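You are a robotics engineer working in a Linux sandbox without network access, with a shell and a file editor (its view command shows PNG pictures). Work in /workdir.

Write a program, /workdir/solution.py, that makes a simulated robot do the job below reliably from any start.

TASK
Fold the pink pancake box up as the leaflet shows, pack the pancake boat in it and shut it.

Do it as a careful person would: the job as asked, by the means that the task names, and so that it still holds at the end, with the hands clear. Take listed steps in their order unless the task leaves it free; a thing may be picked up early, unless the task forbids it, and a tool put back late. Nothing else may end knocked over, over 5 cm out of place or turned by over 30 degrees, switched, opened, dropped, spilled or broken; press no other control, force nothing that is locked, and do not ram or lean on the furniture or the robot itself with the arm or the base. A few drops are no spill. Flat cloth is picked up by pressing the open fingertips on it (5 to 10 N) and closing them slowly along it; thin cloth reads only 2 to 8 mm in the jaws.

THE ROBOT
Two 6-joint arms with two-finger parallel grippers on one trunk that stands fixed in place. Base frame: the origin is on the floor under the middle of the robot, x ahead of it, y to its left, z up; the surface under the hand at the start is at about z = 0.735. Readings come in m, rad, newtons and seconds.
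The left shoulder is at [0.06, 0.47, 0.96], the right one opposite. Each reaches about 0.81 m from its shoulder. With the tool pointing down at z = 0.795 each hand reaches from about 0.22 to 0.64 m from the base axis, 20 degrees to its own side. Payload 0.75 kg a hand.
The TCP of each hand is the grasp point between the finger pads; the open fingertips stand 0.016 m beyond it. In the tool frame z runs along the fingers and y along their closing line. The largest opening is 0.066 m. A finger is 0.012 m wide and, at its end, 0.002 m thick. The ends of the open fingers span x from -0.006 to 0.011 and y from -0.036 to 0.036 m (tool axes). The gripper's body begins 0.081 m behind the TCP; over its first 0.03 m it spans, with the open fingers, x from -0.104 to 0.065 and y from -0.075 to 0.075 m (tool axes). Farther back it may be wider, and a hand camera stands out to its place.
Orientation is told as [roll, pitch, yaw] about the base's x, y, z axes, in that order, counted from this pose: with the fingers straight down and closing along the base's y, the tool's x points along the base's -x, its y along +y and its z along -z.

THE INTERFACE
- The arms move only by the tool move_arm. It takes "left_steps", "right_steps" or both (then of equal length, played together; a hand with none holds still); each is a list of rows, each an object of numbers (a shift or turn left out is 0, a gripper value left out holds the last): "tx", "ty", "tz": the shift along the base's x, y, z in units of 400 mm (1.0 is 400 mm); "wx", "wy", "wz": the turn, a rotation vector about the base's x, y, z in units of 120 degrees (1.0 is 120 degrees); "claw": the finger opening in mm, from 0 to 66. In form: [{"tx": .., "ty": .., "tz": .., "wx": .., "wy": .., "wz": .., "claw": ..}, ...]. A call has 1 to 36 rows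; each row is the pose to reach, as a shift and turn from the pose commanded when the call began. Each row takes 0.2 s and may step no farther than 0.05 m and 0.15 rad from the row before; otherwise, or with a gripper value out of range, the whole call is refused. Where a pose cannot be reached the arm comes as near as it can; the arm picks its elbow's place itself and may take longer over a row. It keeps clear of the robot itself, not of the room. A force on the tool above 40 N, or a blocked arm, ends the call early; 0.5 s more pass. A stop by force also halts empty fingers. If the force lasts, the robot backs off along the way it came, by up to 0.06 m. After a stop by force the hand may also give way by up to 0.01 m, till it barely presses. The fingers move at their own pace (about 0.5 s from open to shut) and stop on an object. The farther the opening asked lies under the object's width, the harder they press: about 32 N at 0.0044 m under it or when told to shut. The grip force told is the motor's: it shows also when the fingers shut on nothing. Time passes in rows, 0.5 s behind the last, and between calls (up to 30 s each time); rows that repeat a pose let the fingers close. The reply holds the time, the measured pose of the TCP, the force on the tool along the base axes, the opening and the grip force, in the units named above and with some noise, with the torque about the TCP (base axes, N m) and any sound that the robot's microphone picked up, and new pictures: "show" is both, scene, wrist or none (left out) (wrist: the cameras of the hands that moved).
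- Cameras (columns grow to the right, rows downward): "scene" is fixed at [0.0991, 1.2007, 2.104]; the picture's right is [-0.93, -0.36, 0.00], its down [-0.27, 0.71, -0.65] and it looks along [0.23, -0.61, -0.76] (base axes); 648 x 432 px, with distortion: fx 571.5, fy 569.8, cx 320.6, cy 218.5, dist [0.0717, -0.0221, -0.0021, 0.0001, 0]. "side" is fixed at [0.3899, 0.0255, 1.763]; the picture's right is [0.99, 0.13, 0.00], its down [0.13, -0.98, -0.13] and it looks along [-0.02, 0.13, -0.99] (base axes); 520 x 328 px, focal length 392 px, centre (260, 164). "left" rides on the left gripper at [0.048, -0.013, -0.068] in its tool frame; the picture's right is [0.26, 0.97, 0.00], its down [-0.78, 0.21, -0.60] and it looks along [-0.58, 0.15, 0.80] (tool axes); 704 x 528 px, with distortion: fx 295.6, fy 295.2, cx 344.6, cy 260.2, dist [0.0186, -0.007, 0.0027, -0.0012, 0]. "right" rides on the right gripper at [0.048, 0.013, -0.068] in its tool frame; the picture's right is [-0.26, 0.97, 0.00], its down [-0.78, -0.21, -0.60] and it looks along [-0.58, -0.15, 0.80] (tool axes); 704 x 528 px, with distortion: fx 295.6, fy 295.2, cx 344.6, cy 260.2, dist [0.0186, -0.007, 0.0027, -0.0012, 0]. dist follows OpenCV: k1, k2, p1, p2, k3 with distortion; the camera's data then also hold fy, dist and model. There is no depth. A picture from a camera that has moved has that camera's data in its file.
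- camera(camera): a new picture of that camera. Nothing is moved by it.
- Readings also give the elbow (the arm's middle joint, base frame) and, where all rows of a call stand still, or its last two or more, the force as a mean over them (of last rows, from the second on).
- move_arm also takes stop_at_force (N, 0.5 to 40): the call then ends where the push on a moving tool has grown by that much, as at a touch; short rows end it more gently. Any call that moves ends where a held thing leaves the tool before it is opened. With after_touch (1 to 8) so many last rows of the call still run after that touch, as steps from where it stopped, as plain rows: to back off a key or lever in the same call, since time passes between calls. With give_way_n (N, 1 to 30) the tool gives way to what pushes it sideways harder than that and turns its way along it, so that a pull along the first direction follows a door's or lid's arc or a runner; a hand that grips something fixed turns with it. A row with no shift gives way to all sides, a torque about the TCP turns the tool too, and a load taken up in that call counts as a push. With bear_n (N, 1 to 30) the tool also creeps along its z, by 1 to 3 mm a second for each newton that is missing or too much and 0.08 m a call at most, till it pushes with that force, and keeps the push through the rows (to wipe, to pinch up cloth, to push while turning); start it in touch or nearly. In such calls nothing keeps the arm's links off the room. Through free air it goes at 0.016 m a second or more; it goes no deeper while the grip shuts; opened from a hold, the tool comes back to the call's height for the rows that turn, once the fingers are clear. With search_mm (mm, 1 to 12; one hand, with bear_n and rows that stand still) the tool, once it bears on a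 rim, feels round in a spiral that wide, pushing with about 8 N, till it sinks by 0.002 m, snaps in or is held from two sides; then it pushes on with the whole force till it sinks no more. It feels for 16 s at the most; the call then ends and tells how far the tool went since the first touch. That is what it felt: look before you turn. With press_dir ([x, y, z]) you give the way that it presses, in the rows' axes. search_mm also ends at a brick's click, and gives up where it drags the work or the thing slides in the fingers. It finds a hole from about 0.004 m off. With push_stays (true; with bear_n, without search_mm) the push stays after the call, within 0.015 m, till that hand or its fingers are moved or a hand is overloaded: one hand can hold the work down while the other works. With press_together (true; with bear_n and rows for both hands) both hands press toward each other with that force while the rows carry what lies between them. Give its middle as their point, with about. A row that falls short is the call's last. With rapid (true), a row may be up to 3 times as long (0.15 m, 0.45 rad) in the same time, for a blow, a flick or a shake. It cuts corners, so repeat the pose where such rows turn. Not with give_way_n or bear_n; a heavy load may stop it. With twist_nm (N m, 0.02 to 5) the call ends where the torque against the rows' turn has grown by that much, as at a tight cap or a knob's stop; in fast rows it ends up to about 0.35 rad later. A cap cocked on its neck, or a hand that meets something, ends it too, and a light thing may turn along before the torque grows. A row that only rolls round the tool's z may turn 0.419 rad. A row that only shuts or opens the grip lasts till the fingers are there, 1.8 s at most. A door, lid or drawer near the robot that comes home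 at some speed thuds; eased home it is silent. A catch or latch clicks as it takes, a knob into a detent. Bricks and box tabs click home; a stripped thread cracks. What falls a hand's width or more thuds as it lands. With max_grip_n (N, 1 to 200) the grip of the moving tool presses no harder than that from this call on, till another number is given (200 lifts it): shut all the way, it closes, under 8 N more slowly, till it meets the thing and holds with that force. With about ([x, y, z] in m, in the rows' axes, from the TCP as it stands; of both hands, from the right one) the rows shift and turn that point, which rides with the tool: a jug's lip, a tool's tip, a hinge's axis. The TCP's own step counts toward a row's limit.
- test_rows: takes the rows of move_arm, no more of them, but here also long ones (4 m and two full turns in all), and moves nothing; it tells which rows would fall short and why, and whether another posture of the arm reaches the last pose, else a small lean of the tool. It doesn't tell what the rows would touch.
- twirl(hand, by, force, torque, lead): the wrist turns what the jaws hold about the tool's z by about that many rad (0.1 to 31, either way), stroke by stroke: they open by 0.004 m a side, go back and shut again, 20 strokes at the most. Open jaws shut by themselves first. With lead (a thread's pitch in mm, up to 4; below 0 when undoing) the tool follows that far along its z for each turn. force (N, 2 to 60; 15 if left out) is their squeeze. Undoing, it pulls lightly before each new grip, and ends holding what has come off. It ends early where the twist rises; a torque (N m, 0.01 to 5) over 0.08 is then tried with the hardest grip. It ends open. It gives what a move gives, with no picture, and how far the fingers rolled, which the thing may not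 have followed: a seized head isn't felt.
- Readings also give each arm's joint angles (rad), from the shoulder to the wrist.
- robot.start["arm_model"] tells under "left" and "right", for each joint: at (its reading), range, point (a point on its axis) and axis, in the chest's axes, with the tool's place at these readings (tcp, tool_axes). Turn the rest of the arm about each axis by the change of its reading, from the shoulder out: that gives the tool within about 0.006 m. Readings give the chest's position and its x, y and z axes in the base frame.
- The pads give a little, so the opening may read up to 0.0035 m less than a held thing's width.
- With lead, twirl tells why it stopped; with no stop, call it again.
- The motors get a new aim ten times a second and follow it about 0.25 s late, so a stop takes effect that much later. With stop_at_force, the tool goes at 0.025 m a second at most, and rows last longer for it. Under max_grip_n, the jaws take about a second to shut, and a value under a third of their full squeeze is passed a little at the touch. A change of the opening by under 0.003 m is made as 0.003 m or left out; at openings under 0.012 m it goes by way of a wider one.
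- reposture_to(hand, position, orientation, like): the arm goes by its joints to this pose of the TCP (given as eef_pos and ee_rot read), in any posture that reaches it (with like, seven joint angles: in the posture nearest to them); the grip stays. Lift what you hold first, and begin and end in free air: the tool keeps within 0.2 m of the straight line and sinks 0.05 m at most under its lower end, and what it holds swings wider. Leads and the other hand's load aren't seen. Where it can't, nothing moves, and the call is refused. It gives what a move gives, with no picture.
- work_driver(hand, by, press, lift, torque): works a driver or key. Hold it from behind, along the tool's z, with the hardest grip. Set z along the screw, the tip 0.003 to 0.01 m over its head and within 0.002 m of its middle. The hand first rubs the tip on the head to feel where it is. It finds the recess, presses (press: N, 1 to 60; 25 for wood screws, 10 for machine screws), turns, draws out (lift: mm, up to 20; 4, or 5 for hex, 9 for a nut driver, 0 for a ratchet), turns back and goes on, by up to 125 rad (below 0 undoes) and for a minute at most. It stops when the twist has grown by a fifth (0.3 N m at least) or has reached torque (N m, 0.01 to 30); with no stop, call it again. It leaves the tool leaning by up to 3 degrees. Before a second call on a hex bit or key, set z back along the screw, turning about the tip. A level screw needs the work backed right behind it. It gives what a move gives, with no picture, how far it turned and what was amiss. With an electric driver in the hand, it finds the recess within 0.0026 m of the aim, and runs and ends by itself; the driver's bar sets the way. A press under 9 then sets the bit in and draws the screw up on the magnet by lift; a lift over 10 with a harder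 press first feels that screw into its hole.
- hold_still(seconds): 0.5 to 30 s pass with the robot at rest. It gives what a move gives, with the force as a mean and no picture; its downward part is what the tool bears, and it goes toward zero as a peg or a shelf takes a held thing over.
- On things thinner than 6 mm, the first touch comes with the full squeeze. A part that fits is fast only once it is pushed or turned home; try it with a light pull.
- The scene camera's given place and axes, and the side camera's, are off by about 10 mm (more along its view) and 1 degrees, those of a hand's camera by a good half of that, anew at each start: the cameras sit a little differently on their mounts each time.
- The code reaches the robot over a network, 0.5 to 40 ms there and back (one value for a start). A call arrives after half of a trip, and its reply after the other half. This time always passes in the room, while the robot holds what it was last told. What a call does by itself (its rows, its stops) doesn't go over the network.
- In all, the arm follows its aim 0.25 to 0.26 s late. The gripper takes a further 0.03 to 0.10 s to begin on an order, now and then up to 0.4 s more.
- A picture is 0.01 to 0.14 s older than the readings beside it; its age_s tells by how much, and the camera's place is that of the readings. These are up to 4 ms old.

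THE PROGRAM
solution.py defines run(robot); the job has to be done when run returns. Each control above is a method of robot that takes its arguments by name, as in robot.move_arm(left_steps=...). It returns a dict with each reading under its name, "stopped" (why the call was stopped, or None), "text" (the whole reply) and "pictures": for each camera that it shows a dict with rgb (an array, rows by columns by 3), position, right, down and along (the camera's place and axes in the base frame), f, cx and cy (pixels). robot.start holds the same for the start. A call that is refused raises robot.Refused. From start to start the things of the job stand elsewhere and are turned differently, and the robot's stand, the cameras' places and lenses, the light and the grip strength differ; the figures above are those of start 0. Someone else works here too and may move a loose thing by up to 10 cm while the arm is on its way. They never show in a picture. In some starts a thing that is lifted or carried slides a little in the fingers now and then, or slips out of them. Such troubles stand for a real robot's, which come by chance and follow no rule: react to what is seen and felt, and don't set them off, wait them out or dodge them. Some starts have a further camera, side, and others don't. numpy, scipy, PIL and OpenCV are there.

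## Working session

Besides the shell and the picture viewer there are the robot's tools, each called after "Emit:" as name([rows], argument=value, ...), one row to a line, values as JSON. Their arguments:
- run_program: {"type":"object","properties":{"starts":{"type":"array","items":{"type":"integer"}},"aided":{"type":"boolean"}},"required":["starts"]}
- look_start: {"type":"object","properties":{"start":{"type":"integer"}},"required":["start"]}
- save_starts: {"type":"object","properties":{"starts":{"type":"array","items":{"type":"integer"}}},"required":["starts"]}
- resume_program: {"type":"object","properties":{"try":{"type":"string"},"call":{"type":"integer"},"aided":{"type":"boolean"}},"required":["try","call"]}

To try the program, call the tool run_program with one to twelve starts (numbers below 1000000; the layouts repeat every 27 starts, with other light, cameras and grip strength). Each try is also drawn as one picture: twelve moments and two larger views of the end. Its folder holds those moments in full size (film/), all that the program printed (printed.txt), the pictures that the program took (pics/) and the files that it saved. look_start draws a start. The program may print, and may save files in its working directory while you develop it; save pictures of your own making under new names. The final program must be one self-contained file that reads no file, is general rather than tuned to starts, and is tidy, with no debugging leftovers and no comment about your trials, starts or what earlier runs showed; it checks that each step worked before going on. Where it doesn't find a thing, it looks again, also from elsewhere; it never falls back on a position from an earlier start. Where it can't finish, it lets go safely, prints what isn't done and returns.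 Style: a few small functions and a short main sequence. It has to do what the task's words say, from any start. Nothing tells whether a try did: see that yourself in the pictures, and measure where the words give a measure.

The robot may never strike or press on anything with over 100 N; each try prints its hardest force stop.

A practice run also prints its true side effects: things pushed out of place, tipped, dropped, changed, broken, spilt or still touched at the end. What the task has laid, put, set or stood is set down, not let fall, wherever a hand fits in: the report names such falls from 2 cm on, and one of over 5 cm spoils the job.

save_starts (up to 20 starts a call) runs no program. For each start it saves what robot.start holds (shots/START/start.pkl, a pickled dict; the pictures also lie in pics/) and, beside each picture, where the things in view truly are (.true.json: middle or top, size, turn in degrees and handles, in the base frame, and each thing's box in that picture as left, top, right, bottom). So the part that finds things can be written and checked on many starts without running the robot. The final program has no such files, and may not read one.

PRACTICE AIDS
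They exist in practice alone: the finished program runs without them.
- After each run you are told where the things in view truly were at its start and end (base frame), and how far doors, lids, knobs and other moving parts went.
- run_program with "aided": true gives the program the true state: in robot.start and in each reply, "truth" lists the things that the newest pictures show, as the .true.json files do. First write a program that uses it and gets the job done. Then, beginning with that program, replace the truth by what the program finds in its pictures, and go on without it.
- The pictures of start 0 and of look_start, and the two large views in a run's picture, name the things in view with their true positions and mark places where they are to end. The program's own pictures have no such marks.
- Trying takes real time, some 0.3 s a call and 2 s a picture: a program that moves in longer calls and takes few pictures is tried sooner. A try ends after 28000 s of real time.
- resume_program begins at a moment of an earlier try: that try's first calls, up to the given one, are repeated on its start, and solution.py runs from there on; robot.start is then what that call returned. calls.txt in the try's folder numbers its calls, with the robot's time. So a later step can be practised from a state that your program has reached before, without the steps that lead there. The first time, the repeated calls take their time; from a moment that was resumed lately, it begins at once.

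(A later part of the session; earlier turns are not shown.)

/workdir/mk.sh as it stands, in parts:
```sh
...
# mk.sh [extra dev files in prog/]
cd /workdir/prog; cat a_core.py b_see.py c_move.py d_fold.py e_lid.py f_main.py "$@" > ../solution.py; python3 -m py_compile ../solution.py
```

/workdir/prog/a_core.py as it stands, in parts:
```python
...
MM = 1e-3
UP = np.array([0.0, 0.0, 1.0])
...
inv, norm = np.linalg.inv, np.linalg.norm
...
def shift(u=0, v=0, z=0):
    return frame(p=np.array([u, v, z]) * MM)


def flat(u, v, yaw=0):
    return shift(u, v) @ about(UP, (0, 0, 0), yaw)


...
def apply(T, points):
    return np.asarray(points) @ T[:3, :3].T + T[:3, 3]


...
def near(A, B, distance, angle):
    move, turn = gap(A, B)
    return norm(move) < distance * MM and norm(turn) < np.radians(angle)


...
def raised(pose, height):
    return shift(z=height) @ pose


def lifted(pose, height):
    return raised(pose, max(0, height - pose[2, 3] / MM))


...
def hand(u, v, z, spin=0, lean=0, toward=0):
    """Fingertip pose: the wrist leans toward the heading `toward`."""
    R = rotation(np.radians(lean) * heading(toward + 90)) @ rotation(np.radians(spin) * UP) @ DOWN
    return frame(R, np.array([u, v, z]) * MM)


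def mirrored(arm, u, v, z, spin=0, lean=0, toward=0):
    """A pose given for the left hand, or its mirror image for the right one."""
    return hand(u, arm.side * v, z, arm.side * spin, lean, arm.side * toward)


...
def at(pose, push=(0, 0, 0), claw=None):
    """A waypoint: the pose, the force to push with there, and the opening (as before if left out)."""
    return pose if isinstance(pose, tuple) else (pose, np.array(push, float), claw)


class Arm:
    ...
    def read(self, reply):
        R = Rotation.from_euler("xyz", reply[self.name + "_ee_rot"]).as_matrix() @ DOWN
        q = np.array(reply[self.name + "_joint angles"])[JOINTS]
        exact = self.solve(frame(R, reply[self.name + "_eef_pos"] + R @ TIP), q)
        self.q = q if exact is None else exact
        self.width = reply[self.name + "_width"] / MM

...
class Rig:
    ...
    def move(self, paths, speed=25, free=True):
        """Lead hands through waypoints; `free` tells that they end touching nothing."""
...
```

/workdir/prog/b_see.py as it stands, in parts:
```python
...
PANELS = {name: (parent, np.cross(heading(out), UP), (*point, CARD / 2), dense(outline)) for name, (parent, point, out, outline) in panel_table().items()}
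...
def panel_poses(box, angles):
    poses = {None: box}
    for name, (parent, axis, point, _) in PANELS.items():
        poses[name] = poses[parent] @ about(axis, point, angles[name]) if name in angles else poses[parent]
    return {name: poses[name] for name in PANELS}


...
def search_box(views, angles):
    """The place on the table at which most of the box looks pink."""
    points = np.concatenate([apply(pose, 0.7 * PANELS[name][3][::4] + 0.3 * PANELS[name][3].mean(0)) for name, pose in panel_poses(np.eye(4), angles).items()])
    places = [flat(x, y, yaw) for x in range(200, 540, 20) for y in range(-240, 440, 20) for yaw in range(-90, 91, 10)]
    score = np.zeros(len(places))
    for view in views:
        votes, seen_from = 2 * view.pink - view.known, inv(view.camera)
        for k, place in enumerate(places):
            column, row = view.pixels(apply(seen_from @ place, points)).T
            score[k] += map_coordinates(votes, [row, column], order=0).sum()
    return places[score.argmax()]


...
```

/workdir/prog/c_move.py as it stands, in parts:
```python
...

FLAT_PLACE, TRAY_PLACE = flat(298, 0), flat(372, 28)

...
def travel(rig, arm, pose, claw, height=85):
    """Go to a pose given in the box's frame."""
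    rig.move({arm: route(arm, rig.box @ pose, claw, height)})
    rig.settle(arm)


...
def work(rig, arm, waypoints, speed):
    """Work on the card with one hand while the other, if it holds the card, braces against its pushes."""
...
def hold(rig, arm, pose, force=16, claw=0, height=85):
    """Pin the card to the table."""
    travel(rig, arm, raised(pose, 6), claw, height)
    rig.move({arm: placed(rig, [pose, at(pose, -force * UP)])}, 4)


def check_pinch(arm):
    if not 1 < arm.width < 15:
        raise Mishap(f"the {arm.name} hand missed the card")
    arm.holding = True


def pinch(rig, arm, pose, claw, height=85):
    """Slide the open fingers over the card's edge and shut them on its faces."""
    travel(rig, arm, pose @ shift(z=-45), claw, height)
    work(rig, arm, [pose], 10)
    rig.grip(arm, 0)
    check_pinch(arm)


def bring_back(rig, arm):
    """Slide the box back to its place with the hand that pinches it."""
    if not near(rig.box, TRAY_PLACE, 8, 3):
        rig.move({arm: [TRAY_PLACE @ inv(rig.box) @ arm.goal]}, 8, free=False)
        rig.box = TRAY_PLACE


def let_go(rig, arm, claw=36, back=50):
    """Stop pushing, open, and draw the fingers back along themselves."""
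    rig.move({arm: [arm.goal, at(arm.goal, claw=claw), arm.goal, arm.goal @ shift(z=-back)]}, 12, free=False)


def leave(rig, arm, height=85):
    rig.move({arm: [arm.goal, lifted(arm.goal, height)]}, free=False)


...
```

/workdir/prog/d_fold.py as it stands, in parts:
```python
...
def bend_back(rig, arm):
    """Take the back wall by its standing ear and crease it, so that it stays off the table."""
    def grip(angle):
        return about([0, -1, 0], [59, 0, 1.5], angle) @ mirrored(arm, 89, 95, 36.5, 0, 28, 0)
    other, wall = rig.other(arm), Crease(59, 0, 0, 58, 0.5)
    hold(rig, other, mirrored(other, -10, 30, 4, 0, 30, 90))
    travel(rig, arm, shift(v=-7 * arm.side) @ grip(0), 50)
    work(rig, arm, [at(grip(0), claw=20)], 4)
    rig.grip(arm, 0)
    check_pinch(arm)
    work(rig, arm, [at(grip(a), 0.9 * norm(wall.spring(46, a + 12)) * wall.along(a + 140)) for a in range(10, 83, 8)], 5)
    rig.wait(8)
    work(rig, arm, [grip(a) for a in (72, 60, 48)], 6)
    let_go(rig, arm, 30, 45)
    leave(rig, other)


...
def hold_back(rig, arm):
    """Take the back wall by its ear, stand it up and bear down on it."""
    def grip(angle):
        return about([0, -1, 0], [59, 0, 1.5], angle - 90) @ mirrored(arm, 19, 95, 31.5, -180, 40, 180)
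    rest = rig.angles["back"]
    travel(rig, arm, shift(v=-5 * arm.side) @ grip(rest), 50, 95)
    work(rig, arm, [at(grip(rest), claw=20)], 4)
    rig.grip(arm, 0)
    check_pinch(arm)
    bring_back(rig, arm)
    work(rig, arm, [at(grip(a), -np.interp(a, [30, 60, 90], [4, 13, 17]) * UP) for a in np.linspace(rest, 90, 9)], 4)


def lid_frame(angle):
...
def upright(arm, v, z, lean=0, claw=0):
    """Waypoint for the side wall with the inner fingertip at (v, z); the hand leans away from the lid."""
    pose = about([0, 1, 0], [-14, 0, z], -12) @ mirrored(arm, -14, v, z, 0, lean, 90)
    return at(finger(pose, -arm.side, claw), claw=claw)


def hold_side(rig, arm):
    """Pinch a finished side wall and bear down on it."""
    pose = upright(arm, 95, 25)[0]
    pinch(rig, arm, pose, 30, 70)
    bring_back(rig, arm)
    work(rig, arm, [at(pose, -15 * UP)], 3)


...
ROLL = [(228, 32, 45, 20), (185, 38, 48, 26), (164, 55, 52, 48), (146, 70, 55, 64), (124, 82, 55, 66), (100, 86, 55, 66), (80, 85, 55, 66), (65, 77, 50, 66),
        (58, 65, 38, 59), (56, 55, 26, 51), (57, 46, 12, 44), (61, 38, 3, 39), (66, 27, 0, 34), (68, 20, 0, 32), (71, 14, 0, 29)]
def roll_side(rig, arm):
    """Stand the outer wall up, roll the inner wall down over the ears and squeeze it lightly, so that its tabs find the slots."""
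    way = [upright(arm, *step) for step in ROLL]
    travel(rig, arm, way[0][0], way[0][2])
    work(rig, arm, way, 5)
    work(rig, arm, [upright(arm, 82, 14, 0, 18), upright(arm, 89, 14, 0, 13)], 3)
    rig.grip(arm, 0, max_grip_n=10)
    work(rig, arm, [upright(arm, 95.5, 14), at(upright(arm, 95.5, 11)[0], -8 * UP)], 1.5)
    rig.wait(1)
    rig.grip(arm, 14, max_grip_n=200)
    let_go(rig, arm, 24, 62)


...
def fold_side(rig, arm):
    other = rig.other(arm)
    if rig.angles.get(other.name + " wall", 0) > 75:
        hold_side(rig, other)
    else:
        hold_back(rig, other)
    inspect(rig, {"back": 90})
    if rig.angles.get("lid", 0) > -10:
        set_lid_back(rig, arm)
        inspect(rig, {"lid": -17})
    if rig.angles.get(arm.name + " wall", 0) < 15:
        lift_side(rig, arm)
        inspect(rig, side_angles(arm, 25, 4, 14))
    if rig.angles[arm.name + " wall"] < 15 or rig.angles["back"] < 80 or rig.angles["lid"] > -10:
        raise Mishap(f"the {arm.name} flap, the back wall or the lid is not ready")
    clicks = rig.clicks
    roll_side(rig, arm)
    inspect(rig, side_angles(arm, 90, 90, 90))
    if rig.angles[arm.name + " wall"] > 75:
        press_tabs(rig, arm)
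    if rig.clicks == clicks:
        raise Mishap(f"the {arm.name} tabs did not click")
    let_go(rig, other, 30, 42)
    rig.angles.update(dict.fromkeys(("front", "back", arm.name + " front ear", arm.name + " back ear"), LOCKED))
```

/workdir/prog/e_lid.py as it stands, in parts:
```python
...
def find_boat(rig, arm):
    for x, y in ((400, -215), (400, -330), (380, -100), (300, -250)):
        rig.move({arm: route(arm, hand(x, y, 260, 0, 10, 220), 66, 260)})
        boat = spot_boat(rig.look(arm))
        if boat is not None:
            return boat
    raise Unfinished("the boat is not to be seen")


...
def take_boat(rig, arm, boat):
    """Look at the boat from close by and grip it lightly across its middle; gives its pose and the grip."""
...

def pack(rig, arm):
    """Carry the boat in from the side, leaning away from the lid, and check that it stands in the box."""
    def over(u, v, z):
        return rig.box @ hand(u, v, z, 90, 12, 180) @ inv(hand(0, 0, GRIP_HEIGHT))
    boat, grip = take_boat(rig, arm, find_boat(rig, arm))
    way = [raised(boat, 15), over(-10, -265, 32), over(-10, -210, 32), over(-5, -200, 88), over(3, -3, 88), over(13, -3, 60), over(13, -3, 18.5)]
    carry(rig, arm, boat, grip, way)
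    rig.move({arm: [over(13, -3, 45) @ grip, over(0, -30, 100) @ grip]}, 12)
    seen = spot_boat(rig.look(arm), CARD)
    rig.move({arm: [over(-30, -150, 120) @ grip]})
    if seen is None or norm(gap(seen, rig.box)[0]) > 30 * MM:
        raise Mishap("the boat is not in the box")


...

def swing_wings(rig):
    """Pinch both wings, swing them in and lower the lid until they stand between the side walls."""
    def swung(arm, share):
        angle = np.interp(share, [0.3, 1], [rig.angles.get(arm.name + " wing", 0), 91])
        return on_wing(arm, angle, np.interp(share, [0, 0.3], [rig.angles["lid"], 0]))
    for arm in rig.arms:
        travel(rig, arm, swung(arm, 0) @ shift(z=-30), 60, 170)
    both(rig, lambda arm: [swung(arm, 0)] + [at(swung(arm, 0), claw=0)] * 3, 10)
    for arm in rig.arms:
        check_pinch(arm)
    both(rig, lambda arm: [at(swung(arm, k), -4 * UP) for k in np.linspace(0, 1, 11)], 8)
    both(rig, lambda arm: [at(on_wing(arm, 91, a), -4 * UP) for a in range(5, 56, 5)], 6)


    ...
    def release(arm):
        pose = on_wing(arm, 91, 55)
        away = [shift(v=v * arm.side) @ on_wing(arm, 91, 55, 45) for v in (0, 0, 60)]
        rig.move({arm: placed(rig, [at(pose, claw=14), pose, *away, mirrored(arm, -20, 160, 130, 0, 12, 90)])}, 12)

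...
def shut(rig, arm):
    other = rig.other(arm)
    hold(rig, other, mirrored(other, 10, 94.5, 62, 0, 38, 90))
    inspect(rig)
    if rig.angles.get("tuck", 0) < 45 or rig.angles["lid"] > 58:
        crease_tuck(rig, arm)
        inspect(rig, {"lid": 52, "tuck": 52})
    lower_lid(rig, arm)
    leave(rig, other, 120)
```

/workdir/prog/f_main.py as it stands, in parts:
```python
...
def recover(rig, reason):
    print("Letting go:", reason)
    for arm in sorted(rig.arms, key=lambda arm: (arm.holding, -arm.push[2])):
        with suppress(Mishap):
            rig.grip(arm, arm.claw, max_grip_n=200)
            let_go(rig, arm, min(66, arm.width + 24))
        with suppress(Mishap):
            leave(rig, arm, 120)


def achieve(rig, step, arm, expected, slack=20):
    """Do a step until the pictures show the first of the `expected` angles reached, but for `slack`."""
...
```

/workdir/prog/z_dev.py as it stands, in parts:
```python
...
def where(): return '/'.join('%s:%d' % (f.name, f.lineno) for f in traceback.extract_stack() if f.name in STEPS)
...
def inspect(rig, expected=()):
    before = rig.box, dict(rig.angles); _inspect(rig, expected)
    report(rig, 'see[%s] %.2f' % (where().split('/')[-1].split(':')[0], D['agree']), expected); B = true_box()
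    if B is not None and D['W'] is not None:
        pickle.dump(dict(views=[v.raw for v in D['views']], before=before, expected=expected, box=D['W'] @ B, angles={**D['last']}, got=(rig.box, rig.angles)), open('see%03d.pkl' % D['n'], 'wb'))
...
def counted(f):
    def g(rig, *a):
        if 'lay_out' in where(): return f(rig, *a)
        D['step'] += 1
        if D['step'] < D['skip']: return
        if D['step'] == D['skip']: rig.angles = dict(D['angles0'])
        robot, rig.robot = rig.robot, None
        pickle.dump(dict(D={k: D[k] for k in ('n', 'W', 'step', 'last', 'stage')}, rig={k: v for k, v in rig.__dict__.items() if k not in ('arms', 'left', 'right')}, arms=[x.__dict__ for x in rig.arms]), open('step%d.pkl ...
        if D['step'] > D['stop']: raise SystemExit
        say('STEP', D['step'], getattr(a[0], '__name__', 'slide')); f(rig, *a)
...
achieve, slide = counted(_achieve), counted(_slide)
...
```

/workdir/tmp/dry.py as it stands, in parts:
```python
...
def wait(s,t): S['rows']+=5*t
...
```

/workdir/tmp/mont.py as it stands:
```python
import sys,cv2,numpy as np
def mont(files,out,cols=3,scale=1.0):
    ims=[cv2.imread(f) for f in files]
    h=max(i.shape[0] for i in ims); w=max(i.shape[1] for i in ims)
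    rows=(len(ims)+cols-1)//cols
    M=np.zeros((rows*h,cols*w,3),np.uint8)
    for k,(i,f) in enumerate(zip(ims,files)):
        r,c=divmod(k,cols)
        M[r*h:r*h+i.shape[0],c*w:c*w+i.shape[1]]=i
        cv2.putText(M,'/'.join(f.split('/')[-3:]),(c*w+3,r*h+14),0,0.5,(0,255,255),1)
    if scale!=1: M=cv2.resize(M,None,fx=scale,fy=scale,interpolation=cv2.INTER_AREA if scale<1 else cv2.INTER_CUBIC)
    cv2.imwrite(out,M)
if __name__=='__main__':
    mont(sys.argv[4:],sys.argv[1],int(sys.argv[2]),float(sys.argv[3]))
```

```bash
cd /workdir
sed -n '/STEP 3/,/STEP 4/p' runs/064_start29/log.txt | cut -c1-260; echo; sed -n 1,14p runs/064_start31/log.txt | cut -c1-260; echo; sed -n '/STEP 8/,/STEP 11/p' runs/064_start27/log.txt | cut -c1-250
```

```text
#144 321s STEP 3 bend_back
#153 349s REACH achieve:1202/bend_back:838 left hand out of reach, approached as far as the arm can row 30 (row 30: the arm would meet the robot's body; short by 0.003 m and 0.052 rad)
#155 350s RECOVER left hand out of reach, approached as far as the arm can
#164 367s see[achieve] 0.99 box 298,-2,1.9 err -6.4,0.3,-0.1 TILT 28 b=-0(29) LbE=96(89)
#175 405s STOPPED achieve:1202/bend_back:841 stopped in row 2 (right hand): the force on the tool passed its limit at 40 N (the readings are from after the stop); the commanded pose is now the measured one
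#177 407s RECOVER stopped in row 2 (right hand): the force on the tool passed its limit at 40 N (the readings are from after the stop); the commanded pose is now the measured one
#186 425s see[achieve] 0.99 box 291,-5,8.3 err -0.3,0.4,0.1 b=35(36)
#205 477s see[achieve] 0.99 box 287,-3,14.0 err 0.8,1.0,-0.1 b=38(39)
#205 477s STEP 4 slide

#29 39s cal [7, 21, 9, 17, 8, 10, 3, 7] [10, 12, 7, 13, 8, 4, 7, 6] box 418,170,-21.7 true 341,180,20.4
#31 48s boat 443,-152,5.4 err 131.5,3.9,-41
#33 51s boat None true 313,-168,144.9
#35 55s boat 443,-152,5.4 err 131.5,4.2,-41
#42 69s boat width 0.0
#42 69s RECOVER the boat is not in the hand
#50 83s boat 443,-152,5.5 err 131.8,4.1,-41
#52 87s boat None true 313,-168,144.9
#54 90s boat 443,-152,5.4 err 131.1,4.0,-41
#64 106s boat width 0.0
#64 106s RECOVER the boat is not in the hand
#72 121s boat 443,-152,5.4 err 131.3,4.1,-41
#74 124s boat None true 313,-168,144.9
#76 128s boat 443,-152,5.4 err 131.5,4.2,-41

#229 540s STEP 8 fold_side
#238 560s see[fold_side] 0.99 box 373,26,0.2 err -0.4,1.0,-0.1 TILT 1 b=88(88)
#246 587s see[fold_side] 0.99 box 371,26,-0.2 err -0.7,-0.6,0.0 lid=-21(-22)
#259 629s see[fold_side] 0.99 box 368,27,-0.5 err -1.8,-0.3,0.3 RW=32 RR=-4(1) RI=6(8)
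#264 650s r9 g0 moved 1,1,-0.3 t0 RR=88 RI=24 LbE=93 RW=91 RfE=100 LfE=103 RbE=103 f=86 b=89 |l [27 93 34] e[3 1 2] F[4 -1 25] w2.2 |r [-10 -76 43] e[3 2 2] F[-3 -7 5] w44.0
#268 655s shut g10 moved 1,1,-0.3 t0 RI=100 RfE=90 RR=73 RbE=90 |l [27 93 33] e[3 1 2] F[3 -1 25] w2.2 |r [-14 -91 16] e[0 5 2] F[4 8 -4] w14.6
#271 658s push g8 moved -0,1,-0.3 t0 |l [27 93 33] e[3 1 2] F[3 -1 25] w2.2 |r [-14 -91 13] e[0 5 2] F[0 2 14] w14.6
#275 668s see[fold_side] 0.99 box 367,29,-1.0 err -1.4,0.4,0.3 RfE=95(90) RW=89(90) RR=90(79) RI=90
#278 674s SOUND heard: click, click
#284 696s see[achieve] 0.98 box 366,28,-2.7 err -0.6,0.3,-0.7 RbE=90(90) RW=90(90) RR=90(89) RI=90(90)
#284 696s STEP 9 fold_side
#292 710s see[fold_side] 0.97 box 364,29,-3.6 err -3.4,1.1,-1.6 b=86(89)
#305 753s see[fold_side] 0.97 box 364,26,-4.0 err -2.8,1.4,-0.9 LW=30 LR=12(9) LI=-6(4)
#312 774s r9 g0 moved 3,-1,0.9 t0 LR=96 RI=91 RR=90 LI=13 LW=91 LfE=100 LbE=100 |l [-9 77 45] e[4 -1 4] F[-3 5 3] w45.4 |r [-10 -96 25] e[0 -3 0] F[3 2 9] w8.6
#316 779s shut g10 moved 2,-1,1.4 t0 LI=87 LfE=90 LR=81 LbE=90 f=88 |l [-13 88 18] e[1 -7 4] F[5 -10 -3] w18.9 |r [-10 -96 25] e[-1 -3 0] F[2 1 10] w8.6
#319 782s push g10 moved 2,-1,1.4 t0 |l [-13 89 17] e[1 -7 6] F[0 -1 18] w18.6 |r [-10 -96 25] e[-1 -2 0] F[1 1 11] w8.6
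#323 792s see[fold_side] 0.96 box 361,27,-2.8 err -1.7,0.9,-0.8 LfE=108(89) LW=52(51) LR=59(54) LI=46(50)
#323 792s RECOVER the left tabs did not click
#332 810s see[achieve] 0.97 box 360,26,-2.7 err -1.8,0.1,-0.8 LfE=108(89) LW=51(51) LR=61(54) LI=48(50)
#340 825s see[fold_side] 0.96 box 374,29,-0.2 err -1.7,1.1,-0.5 b=86(89) LfE=108(89)
#347 847s r9 g0 moved 2,-1,0.5 t0 LR=65 LI=58 LW=86 |l [-10 79 42] e[3 1 1] F[-4 5 1] w42.9 |r [-16 -97 24] e[-1 0 -1] F[0 2 9] w8.6
#351 852s shut g9 moved 2,-1,1.1 t0 LI=105 LW=90 LR=70 |l [-13 91 17] e[1 -5 3] F[5 -8 -4] w13.0 |r [-16 -96 24] e[-1 0 -1] F[2 3 8] w8.6
#354 855s push g9 moved 1,-1,1.1 t0 LI=109 |l [-13 92 14] e[1 -3 3] F[1 -2 15] w10.0 |r [-16 -96 24] e[-1 0 -1] F[1 2 8] w8.6
#358 865s see[fold_side] 0.95 box 373,28,0.5 err -1.6,-0.2,-0.4 LfE=108(90) LW=105(90) LR=90(70) LI=90(109)
#365 885s RECOVER the left tabs did not click
#374 902s see[achieve] 0.97 box 373,28,0.2 err -2.1,-0.2,-0.7 LfE=109(90) LW=52(52) LR=61(52) LI=55(65)
#381 916s see[fold_side] 0.96 box 374,30,-0.7 err -2.4,-0.1,-1.0 b=85(89) LfE=109(90) LI=53(65)
#388 937s r9 g1 moved 0,-2,1.0 t1 LI=68 LR=59 LW=83 |l [-10 80 41] e[3 1 0] F[-4 6 1] w44.0 |r [-16 -97 25] e[-3 1 0] F[2 4 10] w8.6
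#390 942s STOPPED achieve:1202/fold_side:982/roll_side:1393 stopped in row 4 (left hand): the held thing left the tool; the commanded pose is now the measured one
#395 946s shut g10 moved -1,-2,1.6 t0 LW=90 LI=110 LR=70 |l [-14 92 15] e[0 -3 1] F[3 -5 0] w8.9 |r [-16 -97 25] e[-3 0 0] F[-1 -1 10] w8.6
#396 947s SOUND heard: click, click
#398 949s push g10 moved -1,-2,1.6 t0 LI=100 LR=81 |l [-15 93 11] e[-1 -3 0] F[-1 0 13] w8.9 |r [-17 -97 25] e[-3 1 0] F[-1 0 10] w8.6
#402 959s see[fold_side] 0.95 box 372,28,0.4 err -1.7,0.0,-0.5 LfE=109(90) LW=107(90) LR=90(81) LI=90(98)
#413 988s see[achieve] 0.97 box 373,29,0.5 err -0.6,0.3,-0.4 LW=92(90) LR=90(89) LI=90(91)
#413 988s STEP 10 pack
#415 996s boat 478,-260,89.7 err 1.2,1.8,1
#417 1002s boat 480,-262,89.7 err -0.6,0.4,1
#422 1010s boat width 48.6
#425 1019s boat width 47.3
#432 1028s boat 385,24,89.7 err -1.0,1.3,1
#436 1033s see[achieve] 0.88 box 373,29,0.6 err -0.2,0.1,-0.3
#436 1033s STEP 11 tuck_wings
```

```bash
cd /workdir && for s in 46 29; do sed -n '/STEP 8/,/STEP 10/p' runs/064_start$s/log.txt | grep -E "r9|shut|push|SOUND|STOP" | cut -c1-170; done; diff <(sed -n '/^def bend_back/,/^def fold_front/p' runs/058_start21/solution.py) <(sed -n '/^def bend_back/,/^def fold_front/p' runs/064_start29/solution.py); for r in runs/058_* runs/064_*; do echo $r $(grep -B1 "STEP 3" $r/log.txt | head -1 | cut -d' ' -f5-8); done
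```

```text
#258 653s r9 g0 moved 3,2,-0.9 t0 RR=86 RI=23 LbE=92 RW=91 RfE=101 LfE=103 RbE=103 f=86 b=88 |l [30 94 33] e[3 4 1] F[3 -2 25] w2.0 |r [-10 -77 45] e[3 2 3] F[-2 -5 4] w4
#260 659s STOPPED achieve:1202/fold_side:982/roll_side:1393 stopped in row 4 (right hand): the held thing left the tool; the commanded pose is now the measured one
#261 659s STOPPED achieve:1202/fold_side:982/roll_side:1393 stopped (right hand): the held thing left the tool; the commanded pose is now the measured one
#266 663s shut g10 moved 2,2,-0.9 t0 RI=110 RfE=90 RR=71 RbE=90 |l [29 94 31] e[2 3 0] F[2 1 26] w2.0 |r [-14 -93 17] e[0 3 3] F[4 8 0] w8.9
#267 664s SOUND heard: click, click
#269 666s push g11 moved 2,2,-0.9 t0 RI=100 RR=81 |l [29 94 31] e[2 3 0] F[2 0 25] w2.0 |r [-14 -93 12] e[0 3 1] F[2 4 13] w8.9
#303 777s r9 g0 moved 3,-1,1.1 t0 LR=94 RI=91 RR=90 LI=17 LW=91 LfE=101 LbE=101 f=88 |l [-11 77 44] e[2 -1 2] F[-3 4 4] w44.2 |r [-10 -96 25] e[0 -3 0] F[2 2 10] w8.3
#307 783s shut g9 moved 3,-1,1.1 t0 LI=109 LfE=90 LR=69 LbE=90 |l [-13 92 17] e[1 -3 3] F[3 -6 1] w10.2 |r [-10 -96 25] e[0 -3 0] F[2 1 9] w8.3
#308 784s SOUND heard: click, click
#310 786s push g7 moved 3,-1,1.1 t0 LI=100 LR=81 |l [-14 93 9] e[0 -2 -2] F[2 -5 10] w8.9 |r [-10 -96 25] e[0 -3 0] F[0 1 10] w8.3
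#317 776s r9 g1 moved 1,1,-0.3 t0 RR=84 LbE=90 RI=24 RW=91 RfE=101 LfE=98 RbE=103 f=86 b=86 |l [30 95 32] e[3 6 0] F[3 -2 25] w1.8 |r [-11 -77 44] e[2 2 3] F[-2 -5 4] w45
#321 782s shut g13 moved 1,1,-0.3 t0 RI=110 RfE=90 RR=70 RbE=90 |l [30 95 32] e[3 6 0] F[2 0 26] w1.8 |r [-13 -94 15] e[1 2 1] F[1 2 -4] w8.8
#322 784s SOUND heard: click, click
#324 785s push g12 moved -0,1,-0.3 t0 RI=100 RR=80 |l [30 95 32] e[3 6 0] F[3 -2 25] w1.8 |r [-14 -94 13] e[0 1 2] F[2 4 15] w8.8
#369 906s r9 g0 moved 3,-1,0.5 t0 LR=94 RI=89 RR=91 LI=17 LW=90 LbE=98 f=89 |l [-10 79 44] e[3 0 2] F[-3 4 4] w43.8 |r [-12 -96 24] e[-2 -3 -1] F[0 0 11] w8.4
#371 911s STOPPED achieve:1202/fold_side:982/roll_side:1393 stopped in row 4 (left hand): the held thing left the tool; the commanded pose is now the measured one
#376 915s shut g19 moved 2,-1,1.1 t0 LI=109 LfE=90 LR=71 LbE=90 |l [-13 94 14] e[1 -2 0] F[4 -5 0] w8.4 |r [-12 -96 24] e[-3 -3 -1] F[3 7 10] w8.4
#379 918s push g18 moved 2,-1,1.1 t0 LI=104 LR=76 |l [-13 94 14] e[1 -1 3] F[-1 0 19] w8.6 |r [-12 -96 24] e[-3 -3 -1] F[4 6 9] w8.4
#386 934s SOUND heard: click, click
runs/058_start0 box 299,-3,0.4 err -0.3,0.1,0.0
runs/058_start13 box 298,-5,0.2 err 0.4,-0.4,0.2
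runs/058_start21 box 300,-3,1.3 err -0.8,-1.0,0.2
runs/058_start5 box 301,-0,1.0 err -0.0,0.1,0.1
runs/064_start27 box 300,1,-0.2 err 0.1,0.5,0.0
runs/064_start28 box 300,1,0.3 err 0.3,1.0,-0.3
runs/064_start29 box 302,-1,0.8 err 0.5,0.5,0.1
runs/064_start30 box 300,1,1.6 err 0.4,-0.2,0.1
runs/064_start31
runs/064_start33 box 298,-4,0.3 err 0.0,-0.3,0.2
runs/064_start46 box 300,-0,-0.0 err 0.4,0.3,-0.6
runs/064_start53 box 303,4,-0.4 err 0.0,0.5,-0.4
```

```bash
cd /workdir/runs/064_start31/pics && ls | grep png | head -8 | tr '\n' ' '; python3 ../../../tmp/mont.py ../../../tmp/a.png 2 0.8 $(ls *.png | head -4); sed -n '/STEP 11/,$p' ../../064_start27/log.txt | cut -c1-200 | head -5; sed -n 1,8p ../../064_start53/log.txt | cut -c1-200; ls /workdir/shots | tr '\n' ' '
```

```text
000_left.png 000_right.png 000_scene.png 000_side.png 003_left.png 004_right.png 008_left.png 009_right.png #436 1033s STEP 11 tuck_wings
#440 1039s RECOVER the right hand finds no way to [0.477 -0.091 0.159]
#448 1049s see[achieve] 0.89 box 339,27,19.8 err 0.0,0.0,-0.4 lid=-16(-17) LG=1(1) RG=-1(-1)
#451 1055s RECOVER the right hand finds no way to [0.464 -0.056 0.164]
#460 1067s see[achieve] 0.88 box 339,27,20.2 err -0.1,-0.3,0.0 lid=-15(-17) LG=-1(1) RG=-1(-1)
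#29 38s cal [115, 136, 145, 174, 129, 92, 149, 120] [95, 167, 175, 189, 93, 89, 171, 117] box 340,183,-16.2 true 351,182,-16.3
#31 46s boat 500,-66,5.2 err -1.8,-0.1,-0
#33 50s boat None true 514,-155,5.1
#33 50s RECOVER the right hand finds no way to [0.4 -0.215 0.26 ]
#41 64s boat 513,-154,4.9 err -1.4,0.8,0
#43 68s boat 512,-153,5.0 err -1.9,2.0,0
#49 76s boat width 46.9
#50 81s boat width 46.9
0 1 10 11 12 13 14 15 16 17 18 19 2 20 21 22 23 24 25 26 3 4 5 6 7 8 9 
```

View /workdir/tmp/a.png

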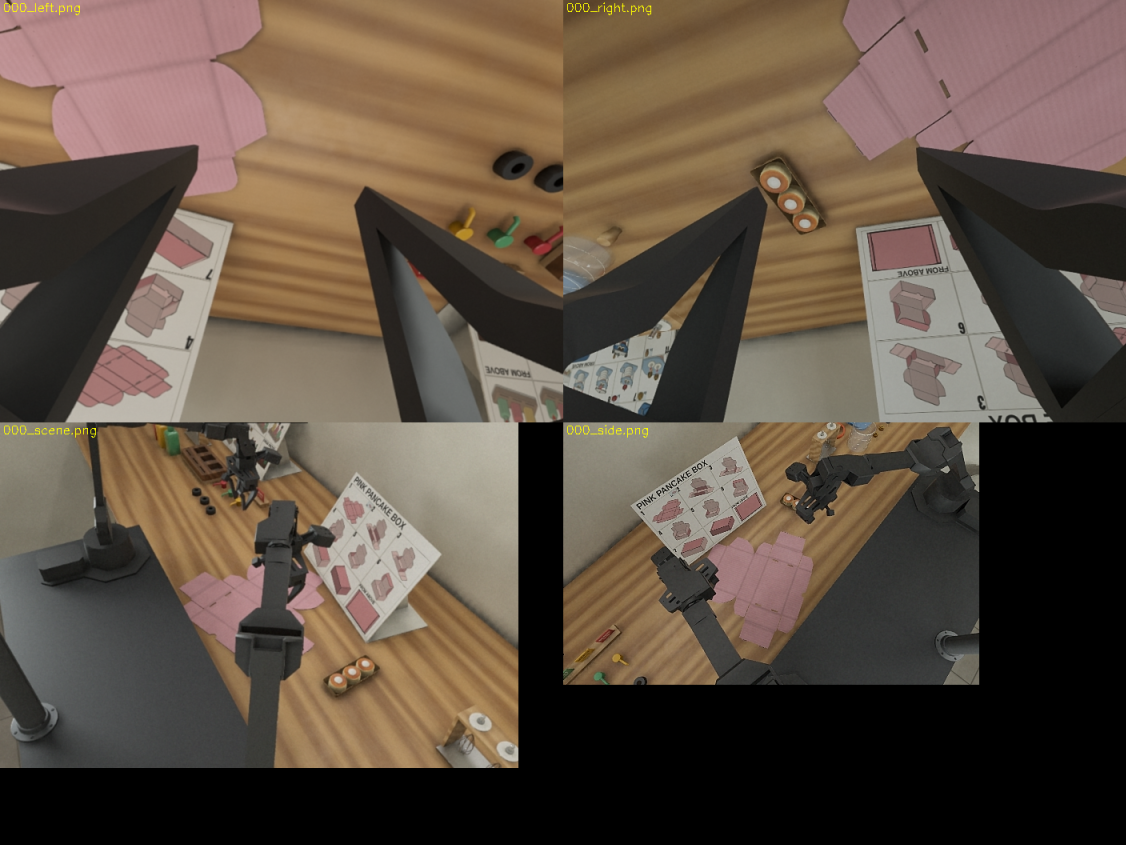

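```bash
cd /workdir && python3 - <<'E'
def edit(f,*pairs):
    s=open('prog/'+f).read()
    for a,b in zip(pairs[::2],pairs[1::2]):
        assert a in s,(f,a); s=s.replace(a,b)
    open('prog/'+f,'w').write(s)
edit('b_see.py','''    """The place on the table at which most of the box looks pink."""
    points = np.concatenate([apply(pose, 0.7 * PANELS[name][3][::4] + 0.3 * PANELS[name][3].mean(0)) for name, pose in panel_poses(np.eye(4), angles).items()])
''','''    """The place on the table at which the box covers the most pink and the least else."""
    grid = np.array([(u, v, 0) for u in range(-108, 290, 18) for v in range(-207, 220, 18)]) * MM
    points = np.array([apply(pose, point) for name, pose in panel_poses(np.eye(4), angles).items() for point in grid
                       if cv2.pointPolygonTest(np.float32(PANELS[name][3][:, :2]), point[:2], False) > 0])
''')
edit('c_move.py','FLAT_PLACE, TRAY_PLACE = flat(298, 0), flat(372, 28)','FLAT_PLACE, BEND_PLACE, TRAY_PLACE = flat(298, 0), flat(322, 45), flat(372, 0)',
'''def bring_back(rig, arm):
    """Slide the box back to its place with the hand that pinches it."""
    if not near(rig.box, TRAY_PLACE, 8, 3):
        rig.move({arm: [TRAY_PLACE @ inv(rig.box) @ arm.goal]}, 8, free=False)
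        rig.box = TRAY_PLACE
''','''def bring_back(rig, arm, place=TRAY_PLACE):
    """Slide the box back to its place with the hand that pinches it."""
    if not near(rig.box, place, 6, 2.5):
        rig.move({arm: [place @ inv(rig.box) @ arm.goal]}, 8, free=False)
        rig.box = place
''')
edit('d_fold.py','''    hold(rig, other, mirrored(other, -10, 30, 4, 0, 30, 90))
    travel(rig, arm, shift(v=-7 * arm.side) @ grip(0), 50)
    work(rig, arm, [at(grip(0), claw=20)], 4)
''','''    slide(rig, BEND_PLACE)
    hold(rig, other, mirrored(other, -10, 30, 4, 0, 30, 90))
    inspect(rig, {"back": rig.angles.get("back", 0)})
    rest = max(0, rig.angles["back"])
    travel(rig, arm, shift(v=-7 * arm.side) @ grip(rest), 50)
    work(rig, arm, [at(grip(rest), claw=20)], 4)
''','for a in range(10, 83, 8)], 5)','for a in np.linspace(rest + 10, 84, 10)], 5)',
'''    check_pinch(arm)
    bring_back(rig, arm)
    work(rig, arm, [at(grip(a), -np.interp''','''    check_pinch(arm)
    bring_back(rig, arm, flat(0, 28 * arm.side) @ TRAY_PLACE)
    work(rig, arm, [at(grip(a), -np.interp''',
'''for a in np.linspace(rest, 90, 9)], 4)
''','''for a in np.linspace(rest, 90, 9)], 4)
    rig.angles["back"] = 89
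''',
'''    inspect(rig, {"back": 90})
''','''    inspect(rig)
''',
'pinch(rig, arm, pose, 30, 70)','pinch(rig, arm, pose, 28, 70)',
'''    way = [upright(arm, *step) for step in ROLL]
    travel(rig, arm, way[0][0], way[0][2])
    work(rig, arm, way, 5)
    work(rig, arm, [upright(arm, 82, 14, 0, 18), upright(arm, 89, 14, 0, 13)], 3)
    rig.grip(arm, 0, max_grip_n=10)
    work(rig, arm, [upright(arm, 95.5, 14), at(upright(arm, 95.5, 11)[0], -8 * UP)], 1.5)
    rig.wait(1)
    rig.grip(arm, 14, max_grip_n=200)
''','''    way, clicks = [upright(arm, *step) for step in ROLL], rig.clicks
    travel(rig, arm, way[0][0], way[0][2])
    work(rig, arm, way, 5)
    work(rig, arm, [upright(arm, 82, 14, 0, 18), upright(arm, 89, 14, 0, 12)], 3)
    rig.grip(arm, 0)
    for force in (13, 17, 10):
        if rig.clicks == clicks:
            work(rig, arm, [upright(arm, 89, 14, 0, 12)] * 3, 3)
            rig.grip(arm, 0, max_grip_n=force)
            work(rig, arm, [upright(arm, 95.5, 14), at(upright(arm, 95.5, 11)[0], -8 * UP)], 1.5)
            rig.wait(1)
    rig.grip(arm, 14, max_grip_n=200)
''')
edit('e_lid.py','hand(x, y, 260, 0, 10, 220), 66, 260)','hand(x, y, 260, 0, 10, 220), 66)',
'travel(rig, arm, swung(arm, 0) @ shift(z=-30), 60, 170)','travel(rig, arm, shift(v=48 * arm.side) @ swung(arm, 0), 60)',
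'''def pack(rig, arm):''','''def fetch_tray(rig):
    """Bring the open tray back, should it have been moved."""
    if rig.angles["lid"] < 0 and not near(rig.box, TRAY_PLACE, 14, 5):
        arm = rig.left if rig.box[1, 3] > 0 else rig.right
        hold_side(rig, arm)
        let_go(rig, arm, 28)
        inspect(rig)


def pack(rig, arm):''',
'''    boat, grip = take_boat(rig, arm, find_boat(rig, arm))
    way''','''    fetch_tray(rig)
    boat, grip = take_boat(rig, arm, find_boat(rig, arm))
    way''',
'''    swing_wings(rig)
    release(arm)''','''    fetch_tray(rig)
    swing_wings(rig)
    release(arm)''')
edit('f_main.py','''            rig.grip(arm, arm.claw, max_grip_n=200)
            let_go(rig, arm, min(66, arm.width + 24))
        with suppress(Mishap):
            leave(rig, arm, 120)
''','''            rig.grip(arm, arm.claw, max_grip_n=200)
            let_go(rig, arm, min(66, arm.width + 24), 0)
        for retreat in (arm.goal @ shift(z=-50), raised(arm.goal, 50), raised(arm.goal, 25)):
            with suppress(Mishap):
                rig.move({arm: [retreat, lifted(retreat, 90)]}, 12, free=False)
                break
''')
s=open('prog/z_dev.py').read().replace("if 'lay_out' in where(): return f(rig, *a)","if 'lay_out' in where() or 'achieve' in where(): return f(rig, *a)"); open('prog/z_dev.py','w').write(s)
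E
BOX=3 python3 tmp/dry.py 10 | tr ';' '\n'; python3 tmp/marg.py 372,0 378,-6,-2.5 366,6,2.5 | tr ';' '\n'
```

```text
The boat is packed and the box is shut.
10 889s fold_tray/bend_back l stand 2 
 slide/drag l box -4 knuckle@[62 84 68]
 fold_tray/fold_front_ear l q5 15 
 fold_tray/fold_front_ear hands 8 Lhousing/Rhousing@[-103   -6  170]
 fold_front_ear/let_go l q5 15 
 fold_tray/fold_front_ear r q5 15 
 fold_front_ear/let_go r q5 15 
 fold_side/hold_back l box 1 knuckle@[-38  90  58]
 fold_side/set_lid_back l box 1 knuckle@[-38  90  58]
 fold_side/set_lid_back r box -17 knuckle@[ 60 -35 226]
 lift_side/prise l box 1 knuckle@[-38  90  58]
 fold_side/lift_side l box 1 knuckle@[-38  90  58]
 fold_side/roll_side r box -10 knuckle@[ -17 -199   66]
 fold_side/roll_side r q5 16 
 fold_side/let_go l box 1 knuckle@[-38  90  58]
 fold_side/roll_side l box -10 knuckle@[-17 199  66]
 fold_side/roll_side l q5 16 
 shut/lower_lid l box -16 knuckle@[-81  23 119]
 shut/lower_lid l stand 2 
 lower_lid/leave l box -14 knuckle@[-81  23 119]
372,0 bend_back l stand 2
 fold_front r stand 14
 overfold r stand 19
 fold_front_ear r stand 18
 fold_front_ear l stand 18
 fold_side/let_go l stand 14
 inspect l stand 14
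 both l stand 10
 both r stand 10
 release r stand 8
 release l stand 8
 lower_lid l stand 2
378,-6,-2.5 bend_back l stand 2
 fold_front r stand 17
 fold_front_ear r stand 16
 fold_front_ear l stand 16
 both l stand 10
 both r stand 10
 release r stand 8
 release l stand 8
 lower_lid l stand 2
366,6,2.5 bend_back l stand 2
 fold_front r stand 9
 overfold r stand 14
 fold_front_ear r stand 16
 fold_front_ear l stand 16
 fold_side/let_go l stand 3
 inspect l stand 6
 both l stand 10
 both r stand 10
 release r stand 8
 release l stand 8
 lower_lid l stand 2
```

Emit:
save_starts(starts=[31,58,85,101,102,103,104,105,106,107,108,109,110,111,112,113,114,115,116,117])

```text
shots/31: start.pkl, pics/000_scene.true.json, pics/000_right.true.json, pics/000_left.true.json, pics/000_side.true.json
shots/58: start.pkl, pics/000_scene.true.json, pics/000_right.true.json, pics/000_left.true.json, pics/000_side.true.json
shots/85: start.pkl, pics/000_scene.true.json, pics/000_right.true.json, pics/000_left.true.json, pics/000_side.true.json
shots/101: start.pkl, pics/000_scene.true.json, pics/000_right.true.json, pics/000_left.true.json, pics/000_side.true.json
shots/102: start.pkl, pics/000_scene.true.json, pics/000_right.true.json, pics/000_left.true.json, pics/000_side.true.json
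shots/103: start.pkl, pics/000_scene.true.json, pics/000_right.true.json, pics/000_left.true.json, pics/000_side.true.json
shots/104: start.pkl, pics/000_scene.true.json, pics/000_right.true.json, pics/000_left.true.json, pics/000_side.true.json
shots/105: start.pkl, pics/000_scene.true.json, pics/000_right.true.json, pics/000_left.true.json, pics/000_side.true.json
shots/106: start.pkl, pics/000_scene.true.json, pics/000_right.true.json, pics/000_left.true.json, pics/000_side.true.json
shots/107: start.pkl, pics/000_scene.true.json, pics/000_right.true.json, pics/000_left.true.json, pics/000_side.true.json
shots/108: start.pkl, pics/000_scene.true.json, pics/000_right.true.json, pics/000_left.true.json, pics/000_side.true.json
shots/109: start.pkl, pics/000_scene.true.json, pics/000_right.true.json, pics/000_left.true.json, pics/000_side.true.json
shots/110: start.pkl, pics/000_scene.true.json, pics/000_right.true.json, pics/000_left.true.json, pics/000_side.true.json
shots/111: start.pkl, pics/000_scene.true.json, pics/000_right.true.json, pics/000_left.true.json, pics/000_side.true.json
shots/112: start.pkl, pics/000_scene.true.json, pics/000_right.true.json, pics/000_left.true.json, pics/000_side.true.json
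shots/113: start.pkl, pics/000_scene.true.json, pics/000_right.true.json, pics/000_left.true.json, pics/000_side.true.json
shots/114: start.pkl, pics/000_scene.true.json, pics/000_right.true.json, pics/000_left.true.json, pics/000_side.true.json
shots/115: start.pkl, pics/000_scene.true.json, pics/000_right.true.json, pics/000_left.true.json, pics/000_side.true.json
shots/116: start.pkl, pics/000_scene.true.json, pics/000_right.true.json, pics/000_left.true.json, pics/000_side.true.json
shots/117: start.pkl, pics/000_scene.true.json, pics/000_right.true.json, pics/000_left.true.json, pics/000_side.true.json
```

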